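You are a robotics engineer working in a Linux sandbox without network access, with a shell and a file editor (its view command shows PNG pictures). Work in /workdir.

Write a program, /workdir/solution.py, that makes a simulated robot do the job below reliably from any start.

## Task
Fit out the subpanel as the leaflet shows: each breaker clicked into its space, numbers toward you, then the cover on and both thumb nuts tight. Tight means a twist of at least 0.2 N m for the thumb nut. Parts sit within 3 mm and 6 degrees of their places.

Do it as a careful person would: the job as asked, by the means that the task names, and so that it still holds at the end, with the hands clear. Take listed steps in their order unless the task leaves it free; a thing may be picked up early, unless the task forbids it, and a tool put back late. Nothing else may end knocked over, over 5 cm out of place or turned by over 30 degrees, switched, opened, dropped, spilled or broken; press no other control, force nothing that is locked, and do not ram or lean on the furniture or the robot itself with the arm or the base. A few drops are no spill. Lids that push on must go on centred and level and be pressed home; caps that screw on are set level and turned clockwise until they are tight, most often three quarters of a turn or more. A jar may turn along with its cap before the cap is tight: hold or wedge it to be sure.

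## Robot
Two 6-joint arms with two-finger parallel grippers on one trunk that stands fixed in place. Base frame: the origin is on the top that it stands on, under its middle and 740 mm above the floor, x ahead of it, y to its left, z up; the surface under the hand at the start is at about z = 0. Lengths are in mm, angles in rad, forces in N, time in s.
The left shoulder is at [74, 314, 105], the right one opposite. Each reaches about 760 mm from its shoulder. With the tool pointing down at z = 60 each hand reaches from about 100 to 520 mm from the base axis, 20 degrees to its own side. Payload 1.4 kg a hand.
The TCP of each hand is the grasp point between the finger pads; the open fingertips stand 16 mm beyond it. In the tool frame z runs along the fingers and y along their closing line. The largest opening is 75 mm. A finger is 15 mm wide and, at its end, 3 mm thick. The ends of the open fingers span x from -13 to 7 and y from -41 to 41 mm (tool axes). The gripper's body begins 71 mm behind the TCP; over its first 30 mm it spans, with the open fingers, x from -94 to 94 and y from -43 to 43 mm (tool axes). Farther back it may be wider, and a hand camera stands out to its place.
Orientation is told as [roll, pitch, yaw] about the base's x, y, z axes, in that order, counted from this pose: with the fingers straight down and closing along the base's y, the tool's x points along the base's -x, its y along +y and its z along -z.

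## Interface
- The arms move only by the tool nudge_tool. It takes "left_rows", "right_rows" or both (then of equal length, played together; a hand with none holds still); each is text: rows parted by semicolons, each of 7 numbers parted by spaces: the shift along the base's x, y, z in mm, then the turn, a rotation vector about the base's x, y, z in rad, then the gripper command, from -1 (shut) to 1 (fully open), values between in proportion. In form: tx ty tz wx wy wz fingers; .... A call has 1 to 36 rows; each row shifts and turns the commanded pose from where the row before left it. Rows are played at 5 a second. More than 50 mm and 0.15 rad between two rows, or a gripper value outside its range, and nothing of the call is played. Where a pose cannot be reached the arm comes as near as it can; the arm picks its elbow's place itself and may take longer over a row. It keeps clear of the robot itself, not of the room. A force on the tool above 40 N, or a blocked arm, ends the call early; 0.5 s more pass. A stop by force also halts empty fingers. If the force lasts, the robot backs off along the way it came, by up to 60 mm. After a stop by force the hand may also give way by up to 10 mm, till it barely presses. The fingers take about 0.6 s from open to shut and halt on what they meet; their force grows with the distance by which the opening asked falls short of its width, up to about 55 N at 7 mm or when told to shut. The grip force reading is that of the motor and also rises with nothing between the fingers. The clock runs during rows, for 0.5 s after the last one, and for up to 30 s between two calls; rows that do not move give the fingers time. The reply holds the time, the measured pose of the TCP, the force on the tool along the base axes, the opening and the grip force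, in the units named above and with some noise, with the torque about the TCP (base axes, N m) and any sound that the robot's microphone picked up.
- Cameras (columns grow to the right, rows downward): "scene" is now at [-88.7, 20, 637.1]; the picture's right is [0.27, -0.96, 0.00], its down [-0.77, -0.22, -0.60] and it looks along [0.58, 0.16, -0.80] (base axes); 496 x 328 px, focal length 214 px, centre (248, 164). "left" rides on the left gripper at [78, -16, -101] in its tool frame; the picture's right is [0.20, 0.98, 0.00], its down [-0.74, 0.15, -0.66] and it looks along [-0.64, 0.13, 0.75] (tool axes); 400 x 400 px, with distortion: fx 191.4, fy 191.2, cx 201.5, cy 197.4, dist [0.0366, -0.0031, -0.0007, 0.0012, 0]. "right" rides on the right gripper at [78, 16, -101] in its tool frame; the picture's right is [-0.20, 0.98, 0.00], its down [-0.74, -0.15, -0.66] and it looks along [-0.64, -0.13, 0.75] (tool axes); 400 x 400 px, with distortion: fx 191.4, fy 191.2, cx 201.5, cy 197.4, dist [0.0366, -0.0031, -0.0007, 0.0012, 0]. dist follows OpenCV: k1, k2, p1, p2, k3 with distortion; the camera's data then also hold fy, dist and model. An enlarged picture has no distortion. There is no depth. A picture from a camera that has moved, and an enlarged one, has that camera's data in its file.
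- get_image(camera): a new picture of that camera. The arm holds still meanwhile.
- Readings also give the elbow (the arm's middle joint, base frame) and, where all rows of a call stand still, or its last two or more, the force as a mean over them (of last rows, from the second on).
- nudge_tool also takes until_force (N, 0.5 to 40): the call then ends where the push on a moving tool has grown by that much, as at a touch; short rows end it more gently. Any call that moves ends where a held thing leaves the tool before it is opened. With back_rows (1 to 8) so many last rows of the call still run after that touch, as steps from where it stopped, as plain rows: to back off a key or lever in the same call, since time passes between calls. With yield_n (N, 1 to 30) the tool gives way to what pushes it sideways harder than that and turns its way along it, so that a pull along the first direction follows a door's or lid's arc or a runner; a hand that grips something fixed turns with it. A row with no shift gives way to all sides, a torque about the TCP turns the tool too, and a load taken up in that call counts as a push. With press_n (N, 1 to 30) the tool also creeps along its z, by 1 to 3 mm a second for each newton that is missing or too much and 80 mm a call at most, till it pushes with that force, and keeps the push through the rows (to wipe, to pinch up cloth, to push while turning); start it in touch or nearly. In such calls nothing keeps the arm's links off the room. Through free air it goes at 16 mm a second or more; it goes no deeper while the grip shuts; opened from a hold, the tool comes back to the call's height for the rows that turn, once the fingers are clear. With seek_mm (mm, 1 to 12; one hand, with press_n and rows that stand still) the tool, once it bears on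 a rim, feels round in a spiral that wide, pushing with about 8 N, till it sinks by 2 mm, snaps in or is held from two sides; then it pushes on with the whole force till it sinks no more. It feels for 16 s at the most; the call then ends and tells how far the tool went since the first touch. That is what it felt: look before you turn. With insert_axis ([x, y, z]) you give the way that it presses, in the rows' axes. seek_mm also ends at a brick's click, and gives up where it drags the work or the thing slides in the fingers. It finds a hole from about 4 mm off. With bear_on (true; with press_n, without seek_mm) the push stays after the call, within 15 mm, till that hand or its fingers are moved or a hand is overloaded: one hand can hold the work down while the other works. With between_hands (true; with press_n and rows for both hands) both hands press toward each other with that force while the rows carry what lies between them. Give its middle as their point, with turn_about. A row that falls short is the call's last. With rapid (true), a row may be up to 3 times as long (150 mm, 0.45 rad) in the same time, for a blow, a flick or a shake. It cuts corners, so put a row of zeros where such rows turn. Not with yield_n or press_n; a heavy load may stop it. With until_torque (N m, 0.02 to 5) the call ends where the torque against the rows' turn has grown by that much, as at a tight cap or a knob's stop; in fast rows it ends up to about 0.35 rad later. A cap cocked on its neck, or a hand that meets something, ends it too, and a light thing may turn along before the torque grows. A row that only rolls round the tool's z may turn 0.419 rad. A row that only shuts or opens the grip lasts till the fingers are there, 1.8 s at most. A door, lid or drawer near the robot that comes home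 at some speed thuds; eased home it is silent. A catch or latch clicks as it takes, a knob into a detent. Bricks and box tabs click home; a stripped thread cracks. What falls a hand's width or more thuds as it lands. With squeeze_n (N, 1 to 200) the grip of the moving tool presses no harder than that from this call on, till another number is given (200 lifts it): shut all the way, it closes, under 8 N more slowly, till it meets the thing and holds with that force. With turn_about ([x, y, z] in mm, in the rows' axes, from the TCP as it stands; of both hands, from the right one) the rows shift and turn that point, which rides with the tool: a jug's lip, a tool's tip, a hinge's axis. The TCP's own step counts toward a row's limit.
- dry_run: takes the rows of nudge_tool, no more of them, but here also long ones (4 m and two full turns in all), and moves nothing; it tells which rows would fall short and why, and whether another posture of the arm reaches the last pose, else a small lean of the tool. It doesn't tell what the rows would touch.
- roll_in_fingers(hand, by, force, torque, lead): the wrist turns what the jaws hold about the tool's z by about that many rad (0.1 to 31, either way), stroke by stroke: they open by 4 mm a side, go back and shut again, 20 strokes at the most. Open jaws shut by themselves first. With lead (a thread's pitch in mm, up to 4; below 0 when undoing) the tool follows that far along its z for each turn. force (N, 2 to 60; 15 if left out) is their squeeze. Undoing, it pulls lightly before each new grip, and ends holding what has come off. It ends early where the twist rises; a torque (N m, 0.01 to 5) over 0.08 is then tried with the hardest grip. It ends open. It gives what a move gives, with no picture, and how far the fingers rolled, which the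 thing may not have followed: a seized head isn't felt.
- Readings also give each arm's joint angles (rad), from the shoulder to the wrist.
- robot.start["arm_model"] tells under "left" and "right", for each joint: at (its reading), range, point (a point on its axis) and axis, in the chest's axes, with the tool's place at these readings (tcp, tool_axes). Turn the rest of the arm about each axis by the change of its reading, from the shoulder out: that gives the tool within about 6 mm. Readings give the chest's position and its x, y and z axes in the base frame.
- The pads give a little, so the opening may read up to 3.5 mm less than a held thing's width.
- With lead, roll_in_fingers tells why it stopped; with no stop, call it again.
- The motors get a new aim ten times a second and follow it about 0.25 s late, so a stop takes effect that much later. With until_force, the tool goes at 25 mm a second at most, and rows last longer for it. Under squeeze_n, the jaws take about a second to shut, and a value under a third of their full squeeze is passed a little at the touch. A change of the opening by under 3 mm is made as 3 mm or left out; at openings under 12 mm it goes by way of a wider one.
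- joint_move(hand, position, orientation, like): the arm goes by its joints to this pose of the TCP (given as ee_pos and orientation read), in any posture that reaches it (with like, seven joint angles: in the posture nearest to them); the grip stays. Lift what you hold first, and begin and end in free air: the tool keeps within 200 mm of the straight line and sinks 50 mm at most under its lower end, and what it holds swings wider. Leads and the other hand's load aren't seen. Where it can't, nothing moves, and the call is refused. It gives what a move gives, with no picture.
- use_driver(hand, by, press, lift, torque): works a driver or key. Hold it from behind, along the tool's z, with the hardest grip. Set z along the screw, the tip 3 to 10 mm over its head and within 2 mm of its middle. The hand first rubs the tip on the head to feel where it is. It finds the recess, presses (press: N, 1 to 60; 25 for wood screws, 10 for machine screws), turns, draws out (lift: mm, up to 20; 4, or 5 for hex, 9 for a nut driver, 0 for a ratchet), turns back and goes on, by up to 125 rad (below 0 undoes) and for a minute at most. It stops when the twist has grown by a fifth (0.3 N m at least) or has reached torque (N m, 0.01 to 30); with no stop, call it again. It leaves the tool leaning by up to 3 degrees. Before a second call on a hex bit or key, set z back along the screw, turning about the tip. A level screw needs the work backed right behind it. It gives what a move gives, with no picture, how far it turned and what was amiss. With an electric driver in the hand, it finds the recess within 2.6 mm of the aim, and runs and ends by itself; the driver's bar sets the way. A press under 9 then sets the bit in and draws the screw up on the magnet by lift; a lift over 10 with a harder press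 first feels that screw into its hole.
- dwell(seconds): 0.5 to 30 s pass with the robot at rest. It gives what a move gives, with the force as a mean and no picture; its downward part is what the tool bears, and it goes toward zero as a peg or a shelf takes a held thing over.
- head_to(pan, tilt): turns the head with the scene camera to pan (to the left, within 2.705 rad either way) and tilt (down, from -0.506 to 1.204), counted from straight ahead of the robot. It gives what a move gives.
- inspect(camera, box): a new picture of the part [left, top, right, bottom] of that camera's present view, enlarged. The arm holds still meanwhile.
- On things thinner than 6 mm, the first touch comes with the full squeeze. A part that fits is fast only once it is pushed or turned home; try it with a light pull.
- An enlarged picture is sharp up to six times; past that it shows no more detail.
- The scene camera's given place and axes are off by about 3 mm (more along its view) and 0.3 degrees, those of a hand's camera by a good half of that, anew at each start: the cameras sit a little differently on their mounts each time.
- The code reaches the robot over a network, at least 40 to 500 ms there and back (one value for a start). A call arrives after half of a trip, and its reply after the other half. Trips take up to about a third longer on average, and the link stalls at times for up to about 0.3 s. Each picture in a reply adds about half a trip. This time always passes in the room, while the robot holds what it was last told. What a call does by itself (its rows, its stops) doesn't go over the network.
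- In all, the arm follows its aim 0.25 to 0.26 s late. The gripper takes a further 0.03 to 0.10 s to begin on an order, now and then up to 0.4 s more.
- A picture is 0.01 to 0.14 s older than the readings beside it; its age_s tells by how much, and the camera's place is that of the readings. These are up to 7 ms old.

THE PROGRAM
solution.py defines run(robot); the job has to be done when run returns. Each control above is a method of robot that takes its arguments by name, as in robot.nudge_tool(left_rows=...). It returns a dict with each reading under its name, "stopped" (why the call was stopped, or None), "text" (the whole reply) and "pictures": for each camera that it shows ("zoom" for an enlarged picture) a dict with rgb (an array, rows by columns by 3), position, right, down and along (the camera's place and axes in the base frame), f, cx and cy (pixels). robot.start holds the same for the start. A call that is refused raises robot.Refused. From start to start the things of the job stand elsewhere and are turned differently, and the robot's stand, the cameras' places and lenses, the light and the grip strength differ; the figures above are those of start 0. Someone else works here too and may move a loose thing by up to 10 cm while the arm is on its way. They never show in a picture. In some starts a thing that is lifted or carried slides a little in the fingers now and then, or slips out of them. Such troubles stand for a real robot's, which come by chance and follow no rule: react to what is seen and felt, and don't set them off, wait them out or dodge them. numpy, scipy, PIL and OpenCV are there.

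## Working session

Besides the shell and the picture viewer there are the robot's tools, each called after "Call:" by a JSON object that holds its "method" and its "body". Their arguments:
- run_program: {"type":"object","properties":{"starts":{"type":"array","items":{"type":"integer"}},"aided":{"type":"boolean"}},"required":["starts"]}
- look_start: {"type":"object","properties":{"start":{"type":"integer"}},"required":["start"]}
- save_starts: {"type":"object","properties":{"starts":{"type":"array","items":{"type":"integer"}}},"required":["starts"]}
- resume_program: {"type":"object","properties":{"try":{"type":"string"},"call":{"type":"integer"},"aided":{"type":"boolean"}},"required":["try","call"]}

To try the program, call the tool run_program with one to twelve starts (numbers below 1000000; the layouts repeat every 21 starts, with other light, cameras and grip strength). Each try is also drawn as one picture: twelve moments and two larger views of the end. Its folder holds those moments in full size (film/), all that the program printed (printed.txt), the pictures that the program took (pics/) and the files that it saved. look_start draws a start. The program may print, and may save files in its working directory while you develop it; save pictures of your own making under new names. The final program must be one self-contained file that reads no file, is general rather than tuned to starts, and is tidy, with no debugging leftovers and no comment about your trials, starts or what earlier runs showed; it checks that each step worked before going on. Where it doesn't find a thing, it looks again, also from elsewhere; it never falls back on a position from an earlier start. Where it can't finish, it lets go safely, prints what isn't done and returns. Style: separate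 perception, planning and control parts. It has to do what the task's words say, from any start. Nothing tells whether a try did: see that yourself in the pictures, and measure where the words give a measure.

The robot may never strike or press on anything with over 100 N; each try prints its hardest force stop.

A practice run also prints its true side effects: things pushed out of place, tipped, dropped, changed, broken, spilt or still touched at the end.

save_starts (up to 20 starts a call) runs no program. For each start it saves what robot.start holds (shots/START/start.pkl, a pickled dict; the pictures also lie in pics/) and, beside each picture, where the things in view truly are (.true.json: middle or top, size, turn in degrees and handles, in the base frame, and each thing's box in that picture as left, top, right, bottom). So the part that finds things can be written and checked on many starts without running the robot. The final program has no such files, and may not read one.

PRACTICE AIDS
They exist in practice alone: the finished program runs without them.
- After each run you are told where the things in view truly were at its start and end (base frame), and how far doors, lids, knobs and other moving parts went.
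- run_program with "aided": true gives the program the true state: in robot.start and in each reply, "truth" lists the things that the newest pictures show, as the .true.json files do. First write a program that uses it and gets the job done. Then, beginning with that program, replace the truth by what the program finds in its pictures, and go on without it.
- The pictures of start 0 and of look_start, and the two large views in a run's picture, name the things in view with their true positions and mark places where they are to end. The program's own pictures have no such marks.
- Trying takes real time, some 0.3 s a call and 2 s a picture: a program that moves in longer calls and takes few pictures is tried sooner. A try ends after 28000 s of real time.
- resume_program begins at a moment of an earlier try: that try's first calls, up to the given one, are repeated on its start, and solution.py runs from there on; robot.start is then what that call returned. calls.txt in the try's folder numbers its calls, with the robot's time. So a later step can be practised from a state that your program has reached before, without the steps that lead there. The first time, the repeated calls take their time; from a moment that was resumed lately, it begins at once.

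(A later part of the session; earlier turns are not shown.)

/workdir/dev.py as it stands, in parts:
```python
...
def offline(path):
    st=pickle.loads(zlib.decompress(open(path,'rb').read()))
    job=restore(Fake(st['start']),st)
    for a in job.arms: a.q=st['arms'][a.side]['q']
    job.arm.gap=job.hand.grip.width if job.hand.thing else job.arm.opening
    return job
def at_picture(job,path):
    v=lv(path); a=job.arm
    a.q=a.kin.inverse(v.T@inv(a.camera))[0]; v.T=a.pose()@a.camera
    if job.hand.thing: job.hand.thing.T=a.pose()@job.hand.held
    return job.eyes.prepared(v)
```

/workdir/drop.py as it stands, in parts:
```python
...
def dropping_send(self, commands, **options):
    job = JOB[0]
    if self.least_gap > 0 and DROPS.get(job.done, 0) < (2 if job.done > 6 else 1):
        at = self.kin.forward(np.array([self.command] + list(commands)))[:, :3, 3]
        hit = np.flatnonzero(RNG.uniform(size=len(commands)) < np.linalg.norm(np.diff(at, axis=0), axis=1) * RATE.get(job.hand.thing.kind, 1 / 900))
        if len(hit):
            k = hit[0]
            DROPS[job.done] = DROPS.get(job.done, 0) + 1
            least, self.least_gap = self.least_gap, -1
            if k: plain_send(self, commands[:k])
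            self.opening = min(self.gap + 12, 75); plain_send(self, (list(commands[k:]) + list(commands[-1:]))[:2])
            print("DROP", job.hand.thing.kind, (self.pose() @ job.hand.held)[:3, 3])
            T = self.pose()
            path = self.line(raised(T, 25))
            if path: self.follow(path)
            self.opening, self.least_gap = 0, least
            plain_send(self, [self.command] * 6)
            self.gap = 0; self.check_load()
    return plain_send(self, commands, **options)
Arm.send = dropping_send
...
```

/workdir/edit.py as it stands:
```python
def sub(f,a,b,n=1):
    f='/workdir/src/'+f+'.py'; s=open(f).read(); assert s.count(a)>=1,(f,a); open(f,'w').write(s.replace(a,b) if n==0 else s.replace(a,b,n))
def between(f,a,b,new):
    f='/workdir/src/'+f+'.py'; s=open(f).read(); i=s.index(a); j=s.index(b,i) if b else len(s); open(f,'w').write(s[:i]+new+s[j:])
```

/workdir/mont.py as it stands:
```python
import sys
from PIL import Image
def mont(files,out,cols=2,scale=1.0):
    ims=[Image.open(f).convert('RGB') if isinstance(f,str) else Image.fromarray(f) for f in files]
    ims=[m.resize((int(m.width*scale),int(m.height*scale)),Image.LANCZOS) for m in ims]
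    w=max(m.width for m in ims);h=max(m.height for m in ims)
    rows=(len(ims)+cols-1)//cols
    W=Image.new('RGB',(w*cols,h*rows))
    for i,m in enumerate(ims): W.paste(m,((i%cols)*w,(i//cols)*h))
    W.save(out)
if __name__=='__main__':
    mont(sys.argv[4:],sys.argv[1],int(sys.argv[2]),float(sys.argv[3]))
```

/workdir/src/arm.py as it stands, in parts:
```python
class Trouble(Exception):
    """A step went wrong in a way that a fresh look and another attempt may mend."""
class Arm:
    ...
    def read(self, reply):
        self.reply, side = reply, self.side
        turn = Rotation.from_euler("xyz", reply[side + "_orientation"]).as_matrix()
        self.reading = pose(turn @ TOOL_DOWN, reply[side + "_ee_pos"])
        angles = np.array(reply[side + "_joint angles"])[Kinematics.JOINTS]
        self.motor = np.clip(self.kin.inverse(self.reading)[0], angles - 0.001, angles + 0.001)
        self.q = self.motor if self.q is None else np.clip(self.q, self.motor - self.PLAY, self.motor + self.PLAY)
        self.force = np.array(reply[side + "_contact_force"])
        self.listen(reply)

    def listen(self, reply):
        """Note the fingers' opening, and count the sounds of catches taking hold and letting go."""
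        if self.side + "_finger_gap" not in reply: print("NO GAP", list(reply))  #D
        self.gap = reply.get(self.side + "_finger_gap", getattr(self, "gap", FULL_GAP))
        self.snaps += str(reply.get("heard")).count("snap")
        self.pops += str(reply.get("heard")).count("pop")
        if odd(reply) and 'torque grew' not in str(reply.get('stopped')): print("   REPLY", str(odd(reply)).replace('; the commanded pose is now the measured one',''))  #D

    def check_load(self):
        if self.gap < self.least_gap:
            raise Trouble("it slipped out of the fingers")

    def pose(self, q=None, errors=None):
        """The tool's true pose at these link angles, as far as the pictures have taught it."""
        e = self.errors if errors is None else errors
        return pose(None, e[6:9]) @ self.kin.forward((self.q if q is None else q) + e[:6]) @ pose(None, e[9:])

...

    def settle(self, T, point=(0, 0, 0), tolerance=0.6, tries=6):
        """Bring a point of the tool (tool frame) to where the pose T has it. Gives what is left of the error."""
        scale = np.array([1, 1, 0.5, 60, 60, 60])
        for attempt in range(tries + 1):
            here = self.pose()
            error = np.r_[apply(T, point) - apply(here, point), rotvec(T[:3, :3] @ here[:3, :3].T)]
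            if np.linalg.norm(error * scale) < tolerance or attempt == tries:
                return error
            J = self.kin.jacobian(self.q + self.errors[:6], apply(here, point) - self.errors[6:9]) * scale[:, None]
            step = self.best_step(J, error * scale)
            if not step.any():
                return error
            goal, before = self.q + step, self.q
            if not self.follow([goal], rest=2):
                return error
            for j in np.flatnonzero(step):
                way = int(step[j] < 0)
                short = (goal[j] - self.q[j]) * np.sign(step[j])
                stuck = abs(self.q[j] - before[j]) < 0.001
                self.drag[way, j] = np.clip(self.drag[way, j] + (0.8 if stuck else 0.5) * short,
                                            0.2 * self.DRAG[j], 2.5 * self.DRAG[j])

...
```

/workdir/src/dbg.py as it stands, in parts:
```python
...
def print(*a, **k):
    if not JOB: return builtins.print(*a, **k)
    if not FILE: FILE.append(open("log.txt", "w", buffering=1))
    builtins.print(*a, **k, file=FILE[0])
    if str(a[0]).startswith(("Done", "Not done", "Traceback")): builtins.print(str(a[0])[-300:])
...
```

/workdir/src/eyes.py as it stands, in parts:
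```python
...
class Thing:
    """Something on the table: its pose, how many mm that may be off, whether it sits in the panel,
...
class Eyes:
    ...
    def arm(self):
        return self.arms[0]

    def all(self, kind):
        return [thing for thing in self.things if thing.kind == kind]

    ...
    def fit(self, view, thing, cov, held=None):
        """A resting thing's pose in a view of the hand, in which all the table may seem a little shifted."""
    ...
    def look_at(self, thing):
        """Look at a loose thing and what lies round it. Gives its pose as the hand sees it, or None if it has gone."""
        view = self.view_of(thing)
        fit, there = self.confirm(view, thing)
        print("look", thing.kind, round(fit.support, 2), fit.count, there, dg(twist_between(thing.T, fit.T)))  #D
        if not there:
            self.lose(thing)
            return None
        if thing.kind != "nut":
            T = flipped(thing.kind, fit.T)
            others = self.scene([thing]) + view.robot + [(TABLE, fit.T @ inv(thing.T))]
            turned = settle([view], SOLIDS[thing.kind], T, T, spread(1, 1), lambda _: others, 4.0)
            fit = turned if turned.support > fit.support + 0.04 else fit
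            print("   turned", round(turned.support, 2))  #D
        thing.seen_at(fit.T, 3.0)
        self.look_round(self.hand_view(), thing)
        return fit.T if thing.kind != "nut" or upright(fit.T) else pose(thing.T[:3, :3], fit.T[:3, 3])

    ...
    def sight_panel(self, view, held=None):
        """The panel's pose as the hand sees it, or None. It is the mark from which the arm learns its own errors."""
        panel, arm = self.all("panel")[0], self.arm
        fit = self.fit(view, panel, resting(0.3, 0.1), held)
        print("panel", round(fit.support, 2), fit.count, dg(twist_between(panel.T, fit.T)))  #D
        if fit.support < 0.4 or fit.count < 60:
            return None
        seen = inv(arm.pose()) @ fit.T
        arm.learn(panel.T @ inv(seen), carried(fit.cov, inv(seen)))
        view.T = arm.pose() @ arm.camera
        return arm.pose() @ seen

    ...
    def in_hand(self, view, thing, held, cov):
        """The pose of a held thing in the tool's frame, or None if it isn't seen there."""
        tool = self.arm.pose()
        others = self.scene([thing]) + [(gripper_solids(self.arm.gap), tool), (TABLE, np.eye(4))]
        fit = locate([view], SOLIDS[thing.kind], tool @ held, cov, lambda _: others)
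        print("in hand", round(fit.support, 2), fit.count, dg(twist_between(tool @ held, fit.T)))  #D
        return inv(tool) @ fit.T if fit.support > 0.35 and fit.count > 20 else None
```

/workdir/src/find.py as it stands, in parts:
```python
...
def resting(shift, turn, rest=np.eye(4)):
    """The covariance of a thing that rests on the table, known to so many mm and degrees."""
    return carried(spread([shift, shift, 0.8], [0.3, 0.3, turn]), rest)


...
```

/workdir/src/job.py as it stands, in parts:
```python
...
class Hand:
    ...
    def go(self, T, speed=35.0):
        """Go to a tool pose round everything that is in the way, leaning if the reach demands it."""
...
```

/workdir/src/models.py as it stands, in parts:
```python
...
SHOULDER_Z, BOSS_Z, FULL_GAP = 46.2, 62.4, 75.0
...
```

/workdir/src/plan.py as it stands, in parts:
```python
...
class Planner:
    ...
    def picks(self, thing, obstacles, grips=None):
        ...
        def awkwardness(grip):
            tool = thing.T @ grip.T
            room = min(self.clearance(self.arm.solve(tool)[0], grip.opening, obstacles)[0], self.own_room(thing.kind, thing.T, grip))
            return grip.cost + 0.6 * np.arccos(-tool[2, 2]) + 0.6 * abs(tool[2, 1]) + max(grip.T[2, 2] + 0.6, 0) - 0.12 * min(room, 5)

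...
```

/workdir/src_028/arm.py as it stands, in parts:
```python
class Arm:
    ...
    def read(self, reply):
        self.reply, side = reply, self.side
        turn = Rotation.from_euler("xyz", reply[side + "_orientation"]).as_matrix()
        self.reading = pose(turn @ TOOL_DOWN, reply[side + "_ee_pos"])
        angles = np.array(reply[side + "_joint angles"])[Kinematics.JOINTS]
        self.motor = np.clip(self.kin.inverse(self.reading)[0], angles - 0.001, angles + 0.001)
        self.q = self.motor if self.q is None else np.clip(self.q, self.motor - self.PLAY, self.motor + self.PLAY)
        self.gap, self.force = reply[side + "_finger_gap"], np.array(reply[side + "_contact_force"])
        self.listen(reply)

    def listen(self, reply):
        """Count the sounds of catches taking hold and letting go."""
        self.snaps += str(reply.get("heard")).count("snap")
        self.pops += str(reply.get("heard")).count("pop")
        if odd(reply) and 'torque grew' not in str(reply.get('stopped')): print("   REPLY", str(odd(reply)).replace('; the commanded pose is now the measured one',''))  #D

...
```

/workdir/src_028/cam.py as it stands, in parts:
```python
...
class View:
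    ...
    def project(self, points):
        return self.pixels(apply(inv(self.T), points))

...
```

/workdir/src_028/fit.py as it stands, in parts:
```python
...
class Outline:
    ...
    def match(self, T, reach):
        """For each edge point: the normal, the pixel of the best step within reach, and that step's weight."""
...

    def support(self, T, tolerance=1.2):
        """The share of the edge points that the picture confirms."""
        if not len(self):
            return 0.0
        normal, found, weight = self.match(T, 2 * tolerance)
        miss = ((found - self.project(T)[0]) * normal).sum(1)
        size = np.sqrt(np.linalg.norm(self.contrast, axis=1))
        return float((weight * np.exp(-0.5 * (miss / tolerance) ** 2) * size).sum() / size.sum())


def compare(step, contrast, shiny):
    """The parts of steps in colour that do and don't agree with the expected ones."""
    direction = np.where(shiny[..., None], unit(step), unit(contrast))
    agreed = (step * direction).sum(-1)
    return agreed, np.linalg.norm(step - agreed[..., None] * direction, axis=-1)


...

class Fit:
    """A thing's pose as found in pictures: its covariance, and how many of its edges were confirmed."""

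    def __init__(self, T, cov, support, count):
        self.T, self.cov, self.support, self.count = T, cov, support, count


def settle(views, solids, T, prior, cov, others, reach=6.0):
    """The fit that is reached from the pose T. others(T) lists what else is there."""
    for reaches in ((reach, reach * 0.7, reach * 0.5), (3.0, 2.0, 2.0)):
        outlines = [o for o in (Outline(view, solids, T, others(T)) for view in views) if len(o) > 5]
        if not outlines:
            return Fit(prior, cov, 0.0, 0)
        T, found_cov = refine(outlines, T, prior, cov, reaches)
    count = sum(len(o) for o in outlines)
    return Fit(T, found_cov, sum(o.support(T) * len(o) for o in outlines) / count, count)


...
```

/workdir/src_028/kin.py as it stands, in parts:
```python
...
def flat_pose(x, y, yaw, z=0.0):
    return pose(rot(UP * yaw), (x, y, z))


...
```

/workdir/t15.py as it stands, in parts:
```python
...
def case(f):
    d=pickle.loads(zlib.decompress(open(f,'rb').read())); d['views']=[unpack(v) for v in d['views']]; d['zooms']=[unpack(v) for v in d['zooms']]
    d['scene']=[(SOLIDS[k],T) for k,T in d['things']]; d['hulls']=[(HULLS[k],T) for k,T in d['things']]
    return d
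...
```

View /tmp/m.png

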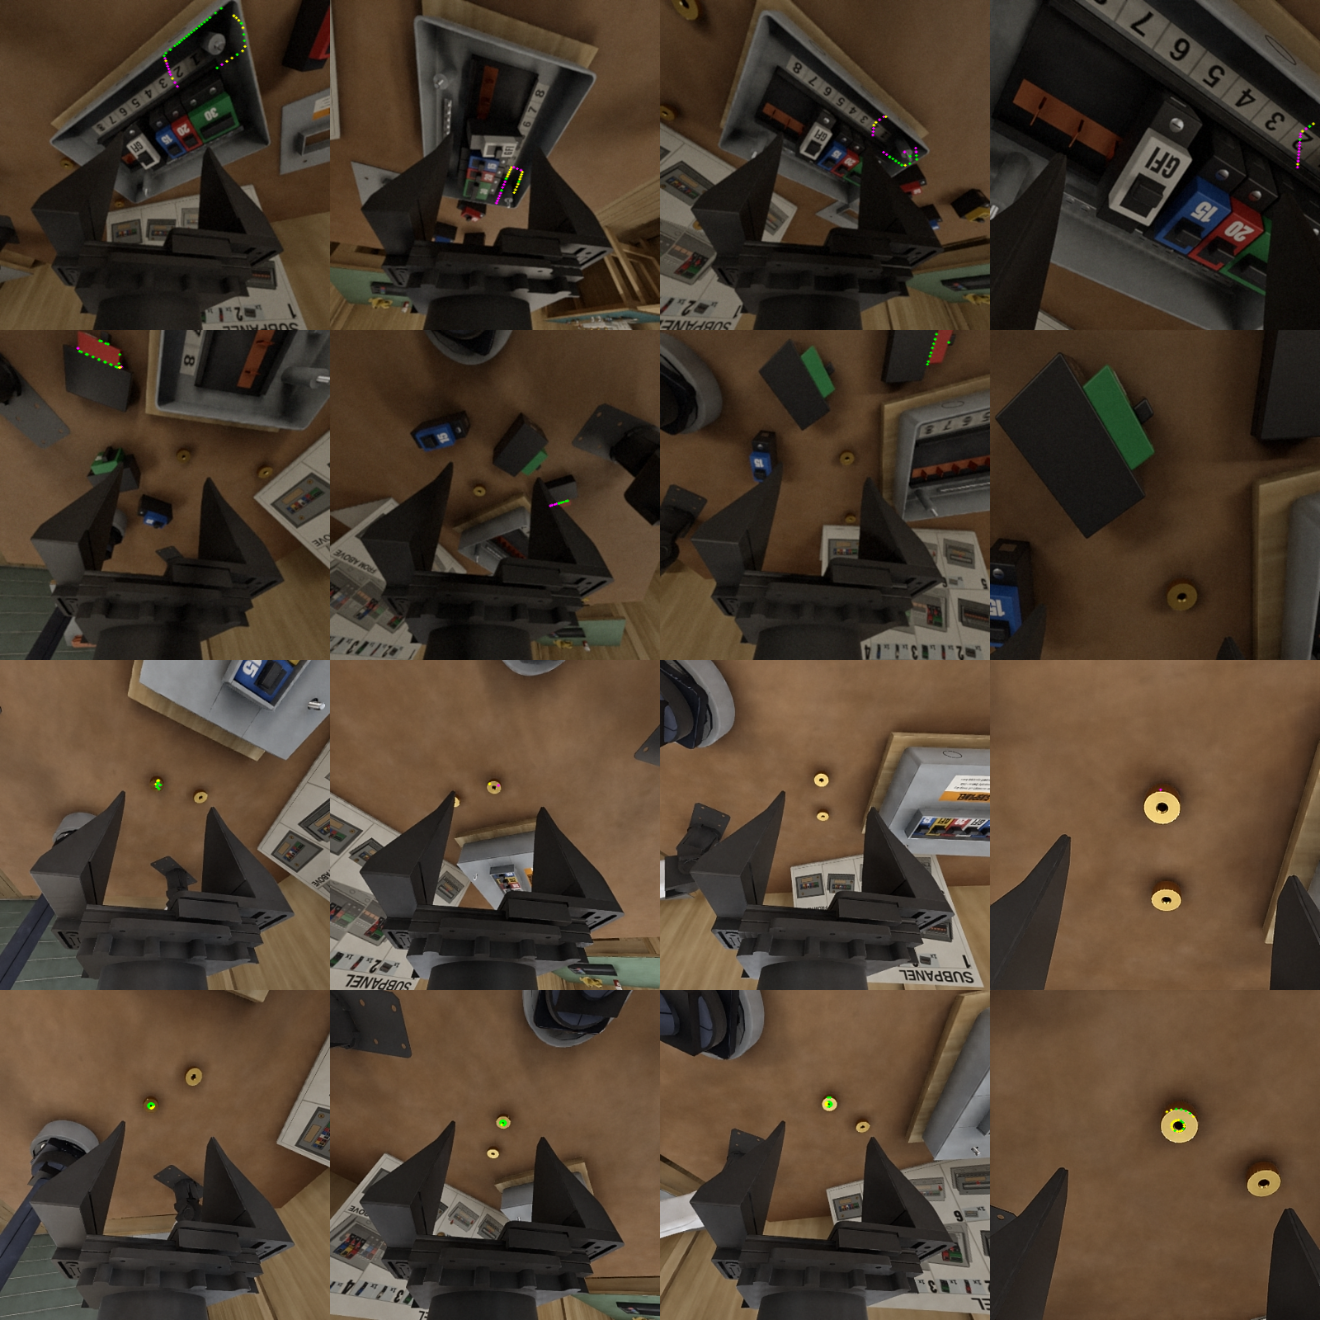

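```bash
cd /workdir && ls runs/030_start0/pics | grep png | awk -F_ '$1>=664 && $1<=700' | tr '\n' ' '; cd runs/030_start0/pics; python3 /workdir/mont.py /tmp/m.png 4 0.8 $(ls *.png | awk -F_ '$1>=667 && $1<=700' | head -8); grep -h "^look cover\|^in hand" /workdir/runs/028_start{1,6,8,13,15,17}/printed.txt | grep -A3 "look cover" | cut -c1-60 | head -50
```

```text
668_left.png 669_left.png 671_left.png 689_left.png 690_zoom.png 692_left.png 693_zoom.png 695_left.png 696_zoom.png 697_left.png 699_left.png 700_left.png look cover 0.87 573 True [ 5.9 -3.7  1.8  0.3  0.2  0.2]
look cover 0.85 573 True [-10.6 -13.3   3.3   0.2   0.9   8.
look cover 0.7 508 True [-2.8  2.6  3.2 -0.2  0.7 -0.3]
in hand 0.75 516 [-0.8  1.2 -0.6  0.1 -0.1  0.6]
in hand 0.7 514 [ 0.2  0.  -0.   0.  -0.1 -0.1]
look cover 0.65 507 True [-2.9 -1.   0.1 -1.1  0.7 -0.2]
in hand 0.65 475 [ 2.4  1.1  0.1 -0.1 -0.5  0.2]
in hand 0.84 441 [ 0.  -0.1 -0.1  0.1  0.1 -0.1]
in hand 0.92 446 [-0.   0.   0.  -0.1 -0.   0.1]
--
look cover 0.76 579 True [ 4.9 -5.6  0.3  0.1  0.5  0.3]
look cover 0.73 402 True [-18.4  67.1   4.1  -0.1   0.7  -1.
look cover 0.76 551 True [-1.3  3.6  0.9  0.1  0.5 -0.1]
look cover 0.92 382 True [ 15.9  -4.3   1.9  -0.5   0.5 -15.
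look cover 0.89 494 True [-0.8  2.1 -0.2 -0.4  0.2 -0.4]
in hand 0.59 529 [ 0.3 -2.   0.4 -0.1  0.2  0.2]
in hand 0.63 530 [ 0.   0.2  0.  -0.1 -0.  -0. ]
look cover 0.71 507 True [-3.9 -2.1  0.3 -0.1  0.4  0.1]
in hand 0.62 484 [ 2.3 -2.2 -0.2 -0.5 -0.3  0.1]
in hand 0.79 447 [ 0.  -0.1 -0.1  0.1  0.1 -0.1]
in hand 0.86 452 [-0. -0. -0.  0. -0.  0.]
--
look cover 0.75 713 True [ 6.2 -1.5  0.5  0.1  0.2  0.2]
look cover 0.75 453 True [ 19.9  -3.    2.9  -0.6   0.6 -12.
look cover 0.86 391 True [-0.2  0.9  0.8 -0.5  0.5  0.2]
look cover 0.85 367 True [ 34.4  15.    1.3  -0.7   0.2 -13.
look cover 0.65 512 True [-1.   2.7 -0.3 -0.5  0.2 -0.8]
in hand 0.63 484 [ 1.4 -2.2  0.  -0.1 -0.4  0.7]
in hand 0.83 454 [ 0.1  0.  -0.   0.   0.  -0.1]
in hand 0.88 457 [-0.  -0.  -0.  -0.  -0.   0.1]
--
look cover 0.73 469 True [ 1.1  0.5 -1.  -0.   0.3  0.2]
look cover 0.75 461 True [  8.7 -17.   -0.3  -0.3   0.4 -10.
look cover 0.65 528 True [-0.8  3.9 -1.  -0.5  0.5 -0.5]
in hand 0.67 478 [ 2.2  1.4 -0.3 -0.  -0.2  0.3]
in hand 0.7 421 [ 0.4  1.6 -3.9  1.6 -0.   0.6]
in hand 0.82 443 [-0.5 -1.7 -3.3 -1.4  0.9 -0.6]
--
look cover 0.74 514 True [-0.   0.1  0.6  0.4  0.3  0.5]
look cover 0.78 525 True [ -6.6 -11.7   4.6  -0.1   1.    0.
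look cover 0.72 495 True [-2.  -0.1  1.6 -0.3  0.8 -0.1]
in hand 0.72 528 [2.2 0.2 0.4 0.2 0.1 0.3]
in hand 0.68 540 [-0. -0. -0.  0.  0.  0.]
look cover 0.71 512 True [-2.6  0.5  1.8 -0.8  0.6  0.3]
in hand 0.64 484 [ 1.6  0.   3.2 -0.2 -0.1  0.1]
in hand 0.86 450 [ 0.  -0.1 -0.1  0.1  0.1 -0.1]
in hand 0.88 457 [-0.  0. -0. -0. -0.  0.]
--
look cover 0.58 487 True [-1.8 -1.5  3.   0.3  1.1  0.1]
in hand 0.54 437 [ 2.4 -2.1  0.1 -0.1 -0.7  0.2]
```

View /tmp/m.png

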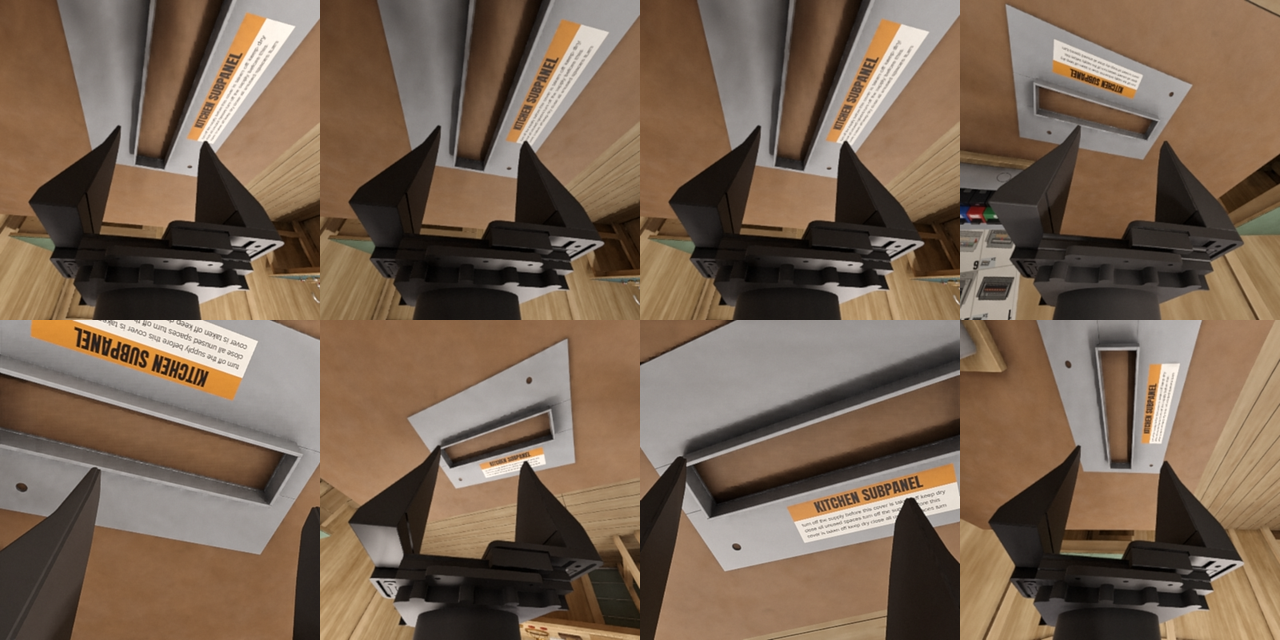

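```bash
cd /workdir && cat > /tmp/e.py <<'EOF'
import sys; sys.path.insert(0,'/workdir')
from edit import *
between('fit','    def support(self','def compare','''    def confirmed(self, T, tolerance=1.2):
        """For each edge point: how well the picture confirms it, how much it counts, and the axis that it runs along."""
        normal, found, weight = self.match(T, 2 * tolerance)
        miss = ((found - self.project(T)[0]) * normal).sum(1)
        return np.c_[weight * np.exp(-0.5 * (miss / tolerance) ** 2), np.sqrt(np.linalg.norm(self.contrast, axis=1)),
                     np.abs(self.tangents).argmax(1)]


''')
between('fit','class Fit:','def settle','''class Fit:
    """A thing's pose as found in pictures, its covariance, and the share of its edges that they confirm:
    of all (support), and of those along x or along y, whichever is less (weakest)."""

    def __init__(self, T, cov, outlines=()):
        self.T, self.cov, self.support, self.weakest, self.count = T, cov, 0.0, 0.0, sum(len(o) for o in outlines)
        if outlines:
            share, weight, axis = np.concatenate([outline.confirmed(T) for outline in outlines]).T
            self.support = np.average(share, weights=weight)
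            self.weakest = min((np.average(share[axis == k], weights=weight[axis == k]) for k in (0, 1) if (axis == k).sum() > 15),
                               default=self.support)


''')
sub('fit','Fit(prior, cov, 0.0, 0)','Fit(prior, cov)',0)
sub('fit','''    count = sum(len(o) for o in outlines)
    return Fit(T, found_cov, sum(o.support(T) * len(o) for o in outlines) / count, count)''','''    return Fit(T, found_cov, outlines)''')
sub('arm','''        """Note the fingers' opening, and count the sounds of catches taking hold and letting go."""
        if self.side + "_finger_gap" not in reply: print("NO GAP", list(reply))  #D
        self.gap = reply.get(self.side + "_finger_gap", getattr(self, "gap", FULL_GAP))
''','''        """Count the sounds of catches taking hold and letting go."""
''')
sub('arm','''        self.force = np.array(reply[side + "_contact_force"])
''','''        self.gap, self.force = reply[side + "_finger_gap"], np.array(reply[side + "_contact_force"])
''')
sub('arm','''            self.listen(reply)
            self.check_load()
''','''            self.listen(reply)
''')
sub('arm','''    def check_load(self):
        if self.gap < self.least_gap:
            raise Trouble("it slipped out of the fingers")

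''','')
sub('arm','''            self.check_load()
''','''            if self.gap < self.least_gap:
                raise Trouble("it slipped out of the fingers")
''')
sub('plan','np.arccos(-tool[2, 2]) + 0.6 * abs','np.hypot(*tool[:2, 2]) + 0.6 * abs')
sub('eyes','print("look", thing.kind, round(fit.support, 2),','print("look", thing.kind, round(fit.support, 2), round(fit.weakest, 2),')
sub('eyes','print("panel", round(fit.support, 2),','print("panel", round(fit.support, 2), round(fit.weakest, 2),')
sub('eyes','print("in hand", round(fit.support, 2),','print("in hand", round(fit.support, 2), round(fit.weakest, 2),')
s=open('/workdir/drop.py').read().replace('self.gap = 0; self.check_load()','self.gap = 0; raise Trouble("it slipped out of the fingers")'); open('/workdir/drop.py','w').write(s)
EOF
python3 /tmp/e.py; cat > /tmp/t.py <<'EOF'
import sys; sys.path.insert(0,'/workdir')
from dev import *
job=offline('runs/030_start0/state_seek_668.pkl'); E=job.eyes
c=Thing('cover',flat_pose(422.4,445,np.radians(-141)),4); E.things.append(c); job.arm.gap=75
v=at_picture(job,'runs/030_start0/pics/699_left.png')
for d in (4,15,30,50):
    f=E.fit(v,c,resting(d,min(.6*d,12))); print(d,f.support,f.weakest,f.count,f.T[:3,3])
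job=offline('runs/030_start0/state_seek_641.pkl'); E=job.eyes
c=Thing('cover',flat_pose(412,482,np.radians(-140)),4); E.things.append(c); job.arm.gap=75
v=at_picture(job,'runs/030_start0/pics/668_left.png')
for d in (4,15,30,50):
    f=E.fit(v,c,resting(d,min(.6*d,12))); print(d,f.support,f.weakest,f.count,f.T[:3,3])
# panel shifted along x
job=offline('runs/030_start0/state_seek_368.pkl'); E=job.eyes
import t15
d=t15.case(glob.glob('runs/030_start0/seek_368*')[0]); P=E.all('panel')[0]
for v in d['views']:
  for sh in ((0,0),(25.4,0),(50.8,0),(0,30)):
    old=[t.T for t in E.things]
    for t in E.things:
        if t is P or t.fitted: t.T=pose(None,P.T[:3,:2]@sh)@t.T
    f=E.fit(v,P,resting(.3,.1)); print(sh,round(f.support,2),round(f.weakest,2),end=' | ')
    for t,T in zip(E.things,old): t.T=T
  print()
EOF
python3 /tmp/t.py; sed -n '/=== the cover/,/=== the first/p' runs/030_start20/log.txt | grep -v "NO GAP" | head -14 | cut -c1-150
```

```text
4 0.28434645001293046 0.048429148046771855 344 [434.3 436.1  -0.6]
15 0.661965116702033 0.6270225687994933 509 [411.6 483.5  -1. ]
30 0.660387801970005 0.6249461593103611 509 [411.6 483.5  -1. ]
50 0.6611010185350779 0.6261336407458514 508 [411.6 483.5  -1. ]
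4 0.7231140365259545 0.699425847610375 506 [412.3 480.8  -0.3]
15 0.7374392877885957 0.7159121096148574 504 [412.3 480.7  -0.3]
30 0.7399531194003313 0.7191088637512578 505 [412.3 480.7  -0.3]
50 0.7362792348849965 0.7140596605078183 504 [412.3 480.7  -0.3]
(0, 0) 0.77 0.75 | (25.4, 0) 0.47 0.31 | (50.8, 0) 0.41 0.25 | (0, 30) 0.21 0.2 | 
(0, 0) 0.7 0.7 | (25.4, 0) 0.37 0.24 | (50.8, 0) 0.28 0.16 | (0, 30) 0.28 0.21 | 
(0, 0) 0.65 0.6 | (25.4, 0) 0.38 0.29 | (50.8, 0) 0.32 0.21 | (0, 30) 0.25 0.22 | 
=== the cover  t=977
look cover 0.74 410 True [ 0.4 -4.5 -1.3 -0.1 -0.1  0.4]
   turned 0.47
drag [50.  -9.   3.5] [-115.   199.2    0. ] 0.7000000000000001 [ 0.1 -0.6]
  hooked [45.5 -8.2 14.8] [-2.8  0.2  3.9]
  dragged 233.56392923640962 [6.9 1.2 3.2] 14.37794415027778
look cover 0.1 370 False [-57.5 -12.4   1.   -0.    0.1  -3. ]
Trouble with the cover: the cover isn't where it was drawn to.
=== the cover  t=1011
TRUE 651 cover last [673.1 384.    0. ] [([670.0, 452.0, 11.0], -156.0, 0)]
fallen cover [645.9 439.1   8. ] [-17.  -0.  99.] 802 ['0.21/205', '0.38/142', '0.12/101', '0.15/30', '0.34/108']
move cover A0.5 [416. 450.   0.] 
look cover 0.43 377 False [ 1.4  0.7 -1.8 -0.9 -3.1  0.7]
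Trouble with the cover: the cover is no longer where it was.
```

```bash
cd /workdir && cat > /tmp/t.py <<'EOF'
import sys; sys.path.insert(0,'/workdir')
from t15 import *
out=[]
for f,c in (('runs/030_start20/seek_793_nut.pkl',(219,-137,8)),('runs/030_start20/seek_731_nut.pkl',(194,8,8)),('runs/030_start0/seek_834_nut.pkl',(445,248,90))):
    d=case(f)
    for v in d['zooms']+d['views'][-1:]:
        uv=v.project(np.array(c,float)); r=int(28*v.f[0]/np.linalg.norm(v.T[:3,3]-c))
        im=cv2.getRectSubPix(v.rgb,(2*r,2*r),tuple(float(x) for x in uv)); out.append(cv2.resize(im,(240,240),interpolation=cv2.INTER_CUBIC))
mont(out,'/tmp/m.png',4)
EOF
python3 /tmp/t.py
```

```text
(no output)
```

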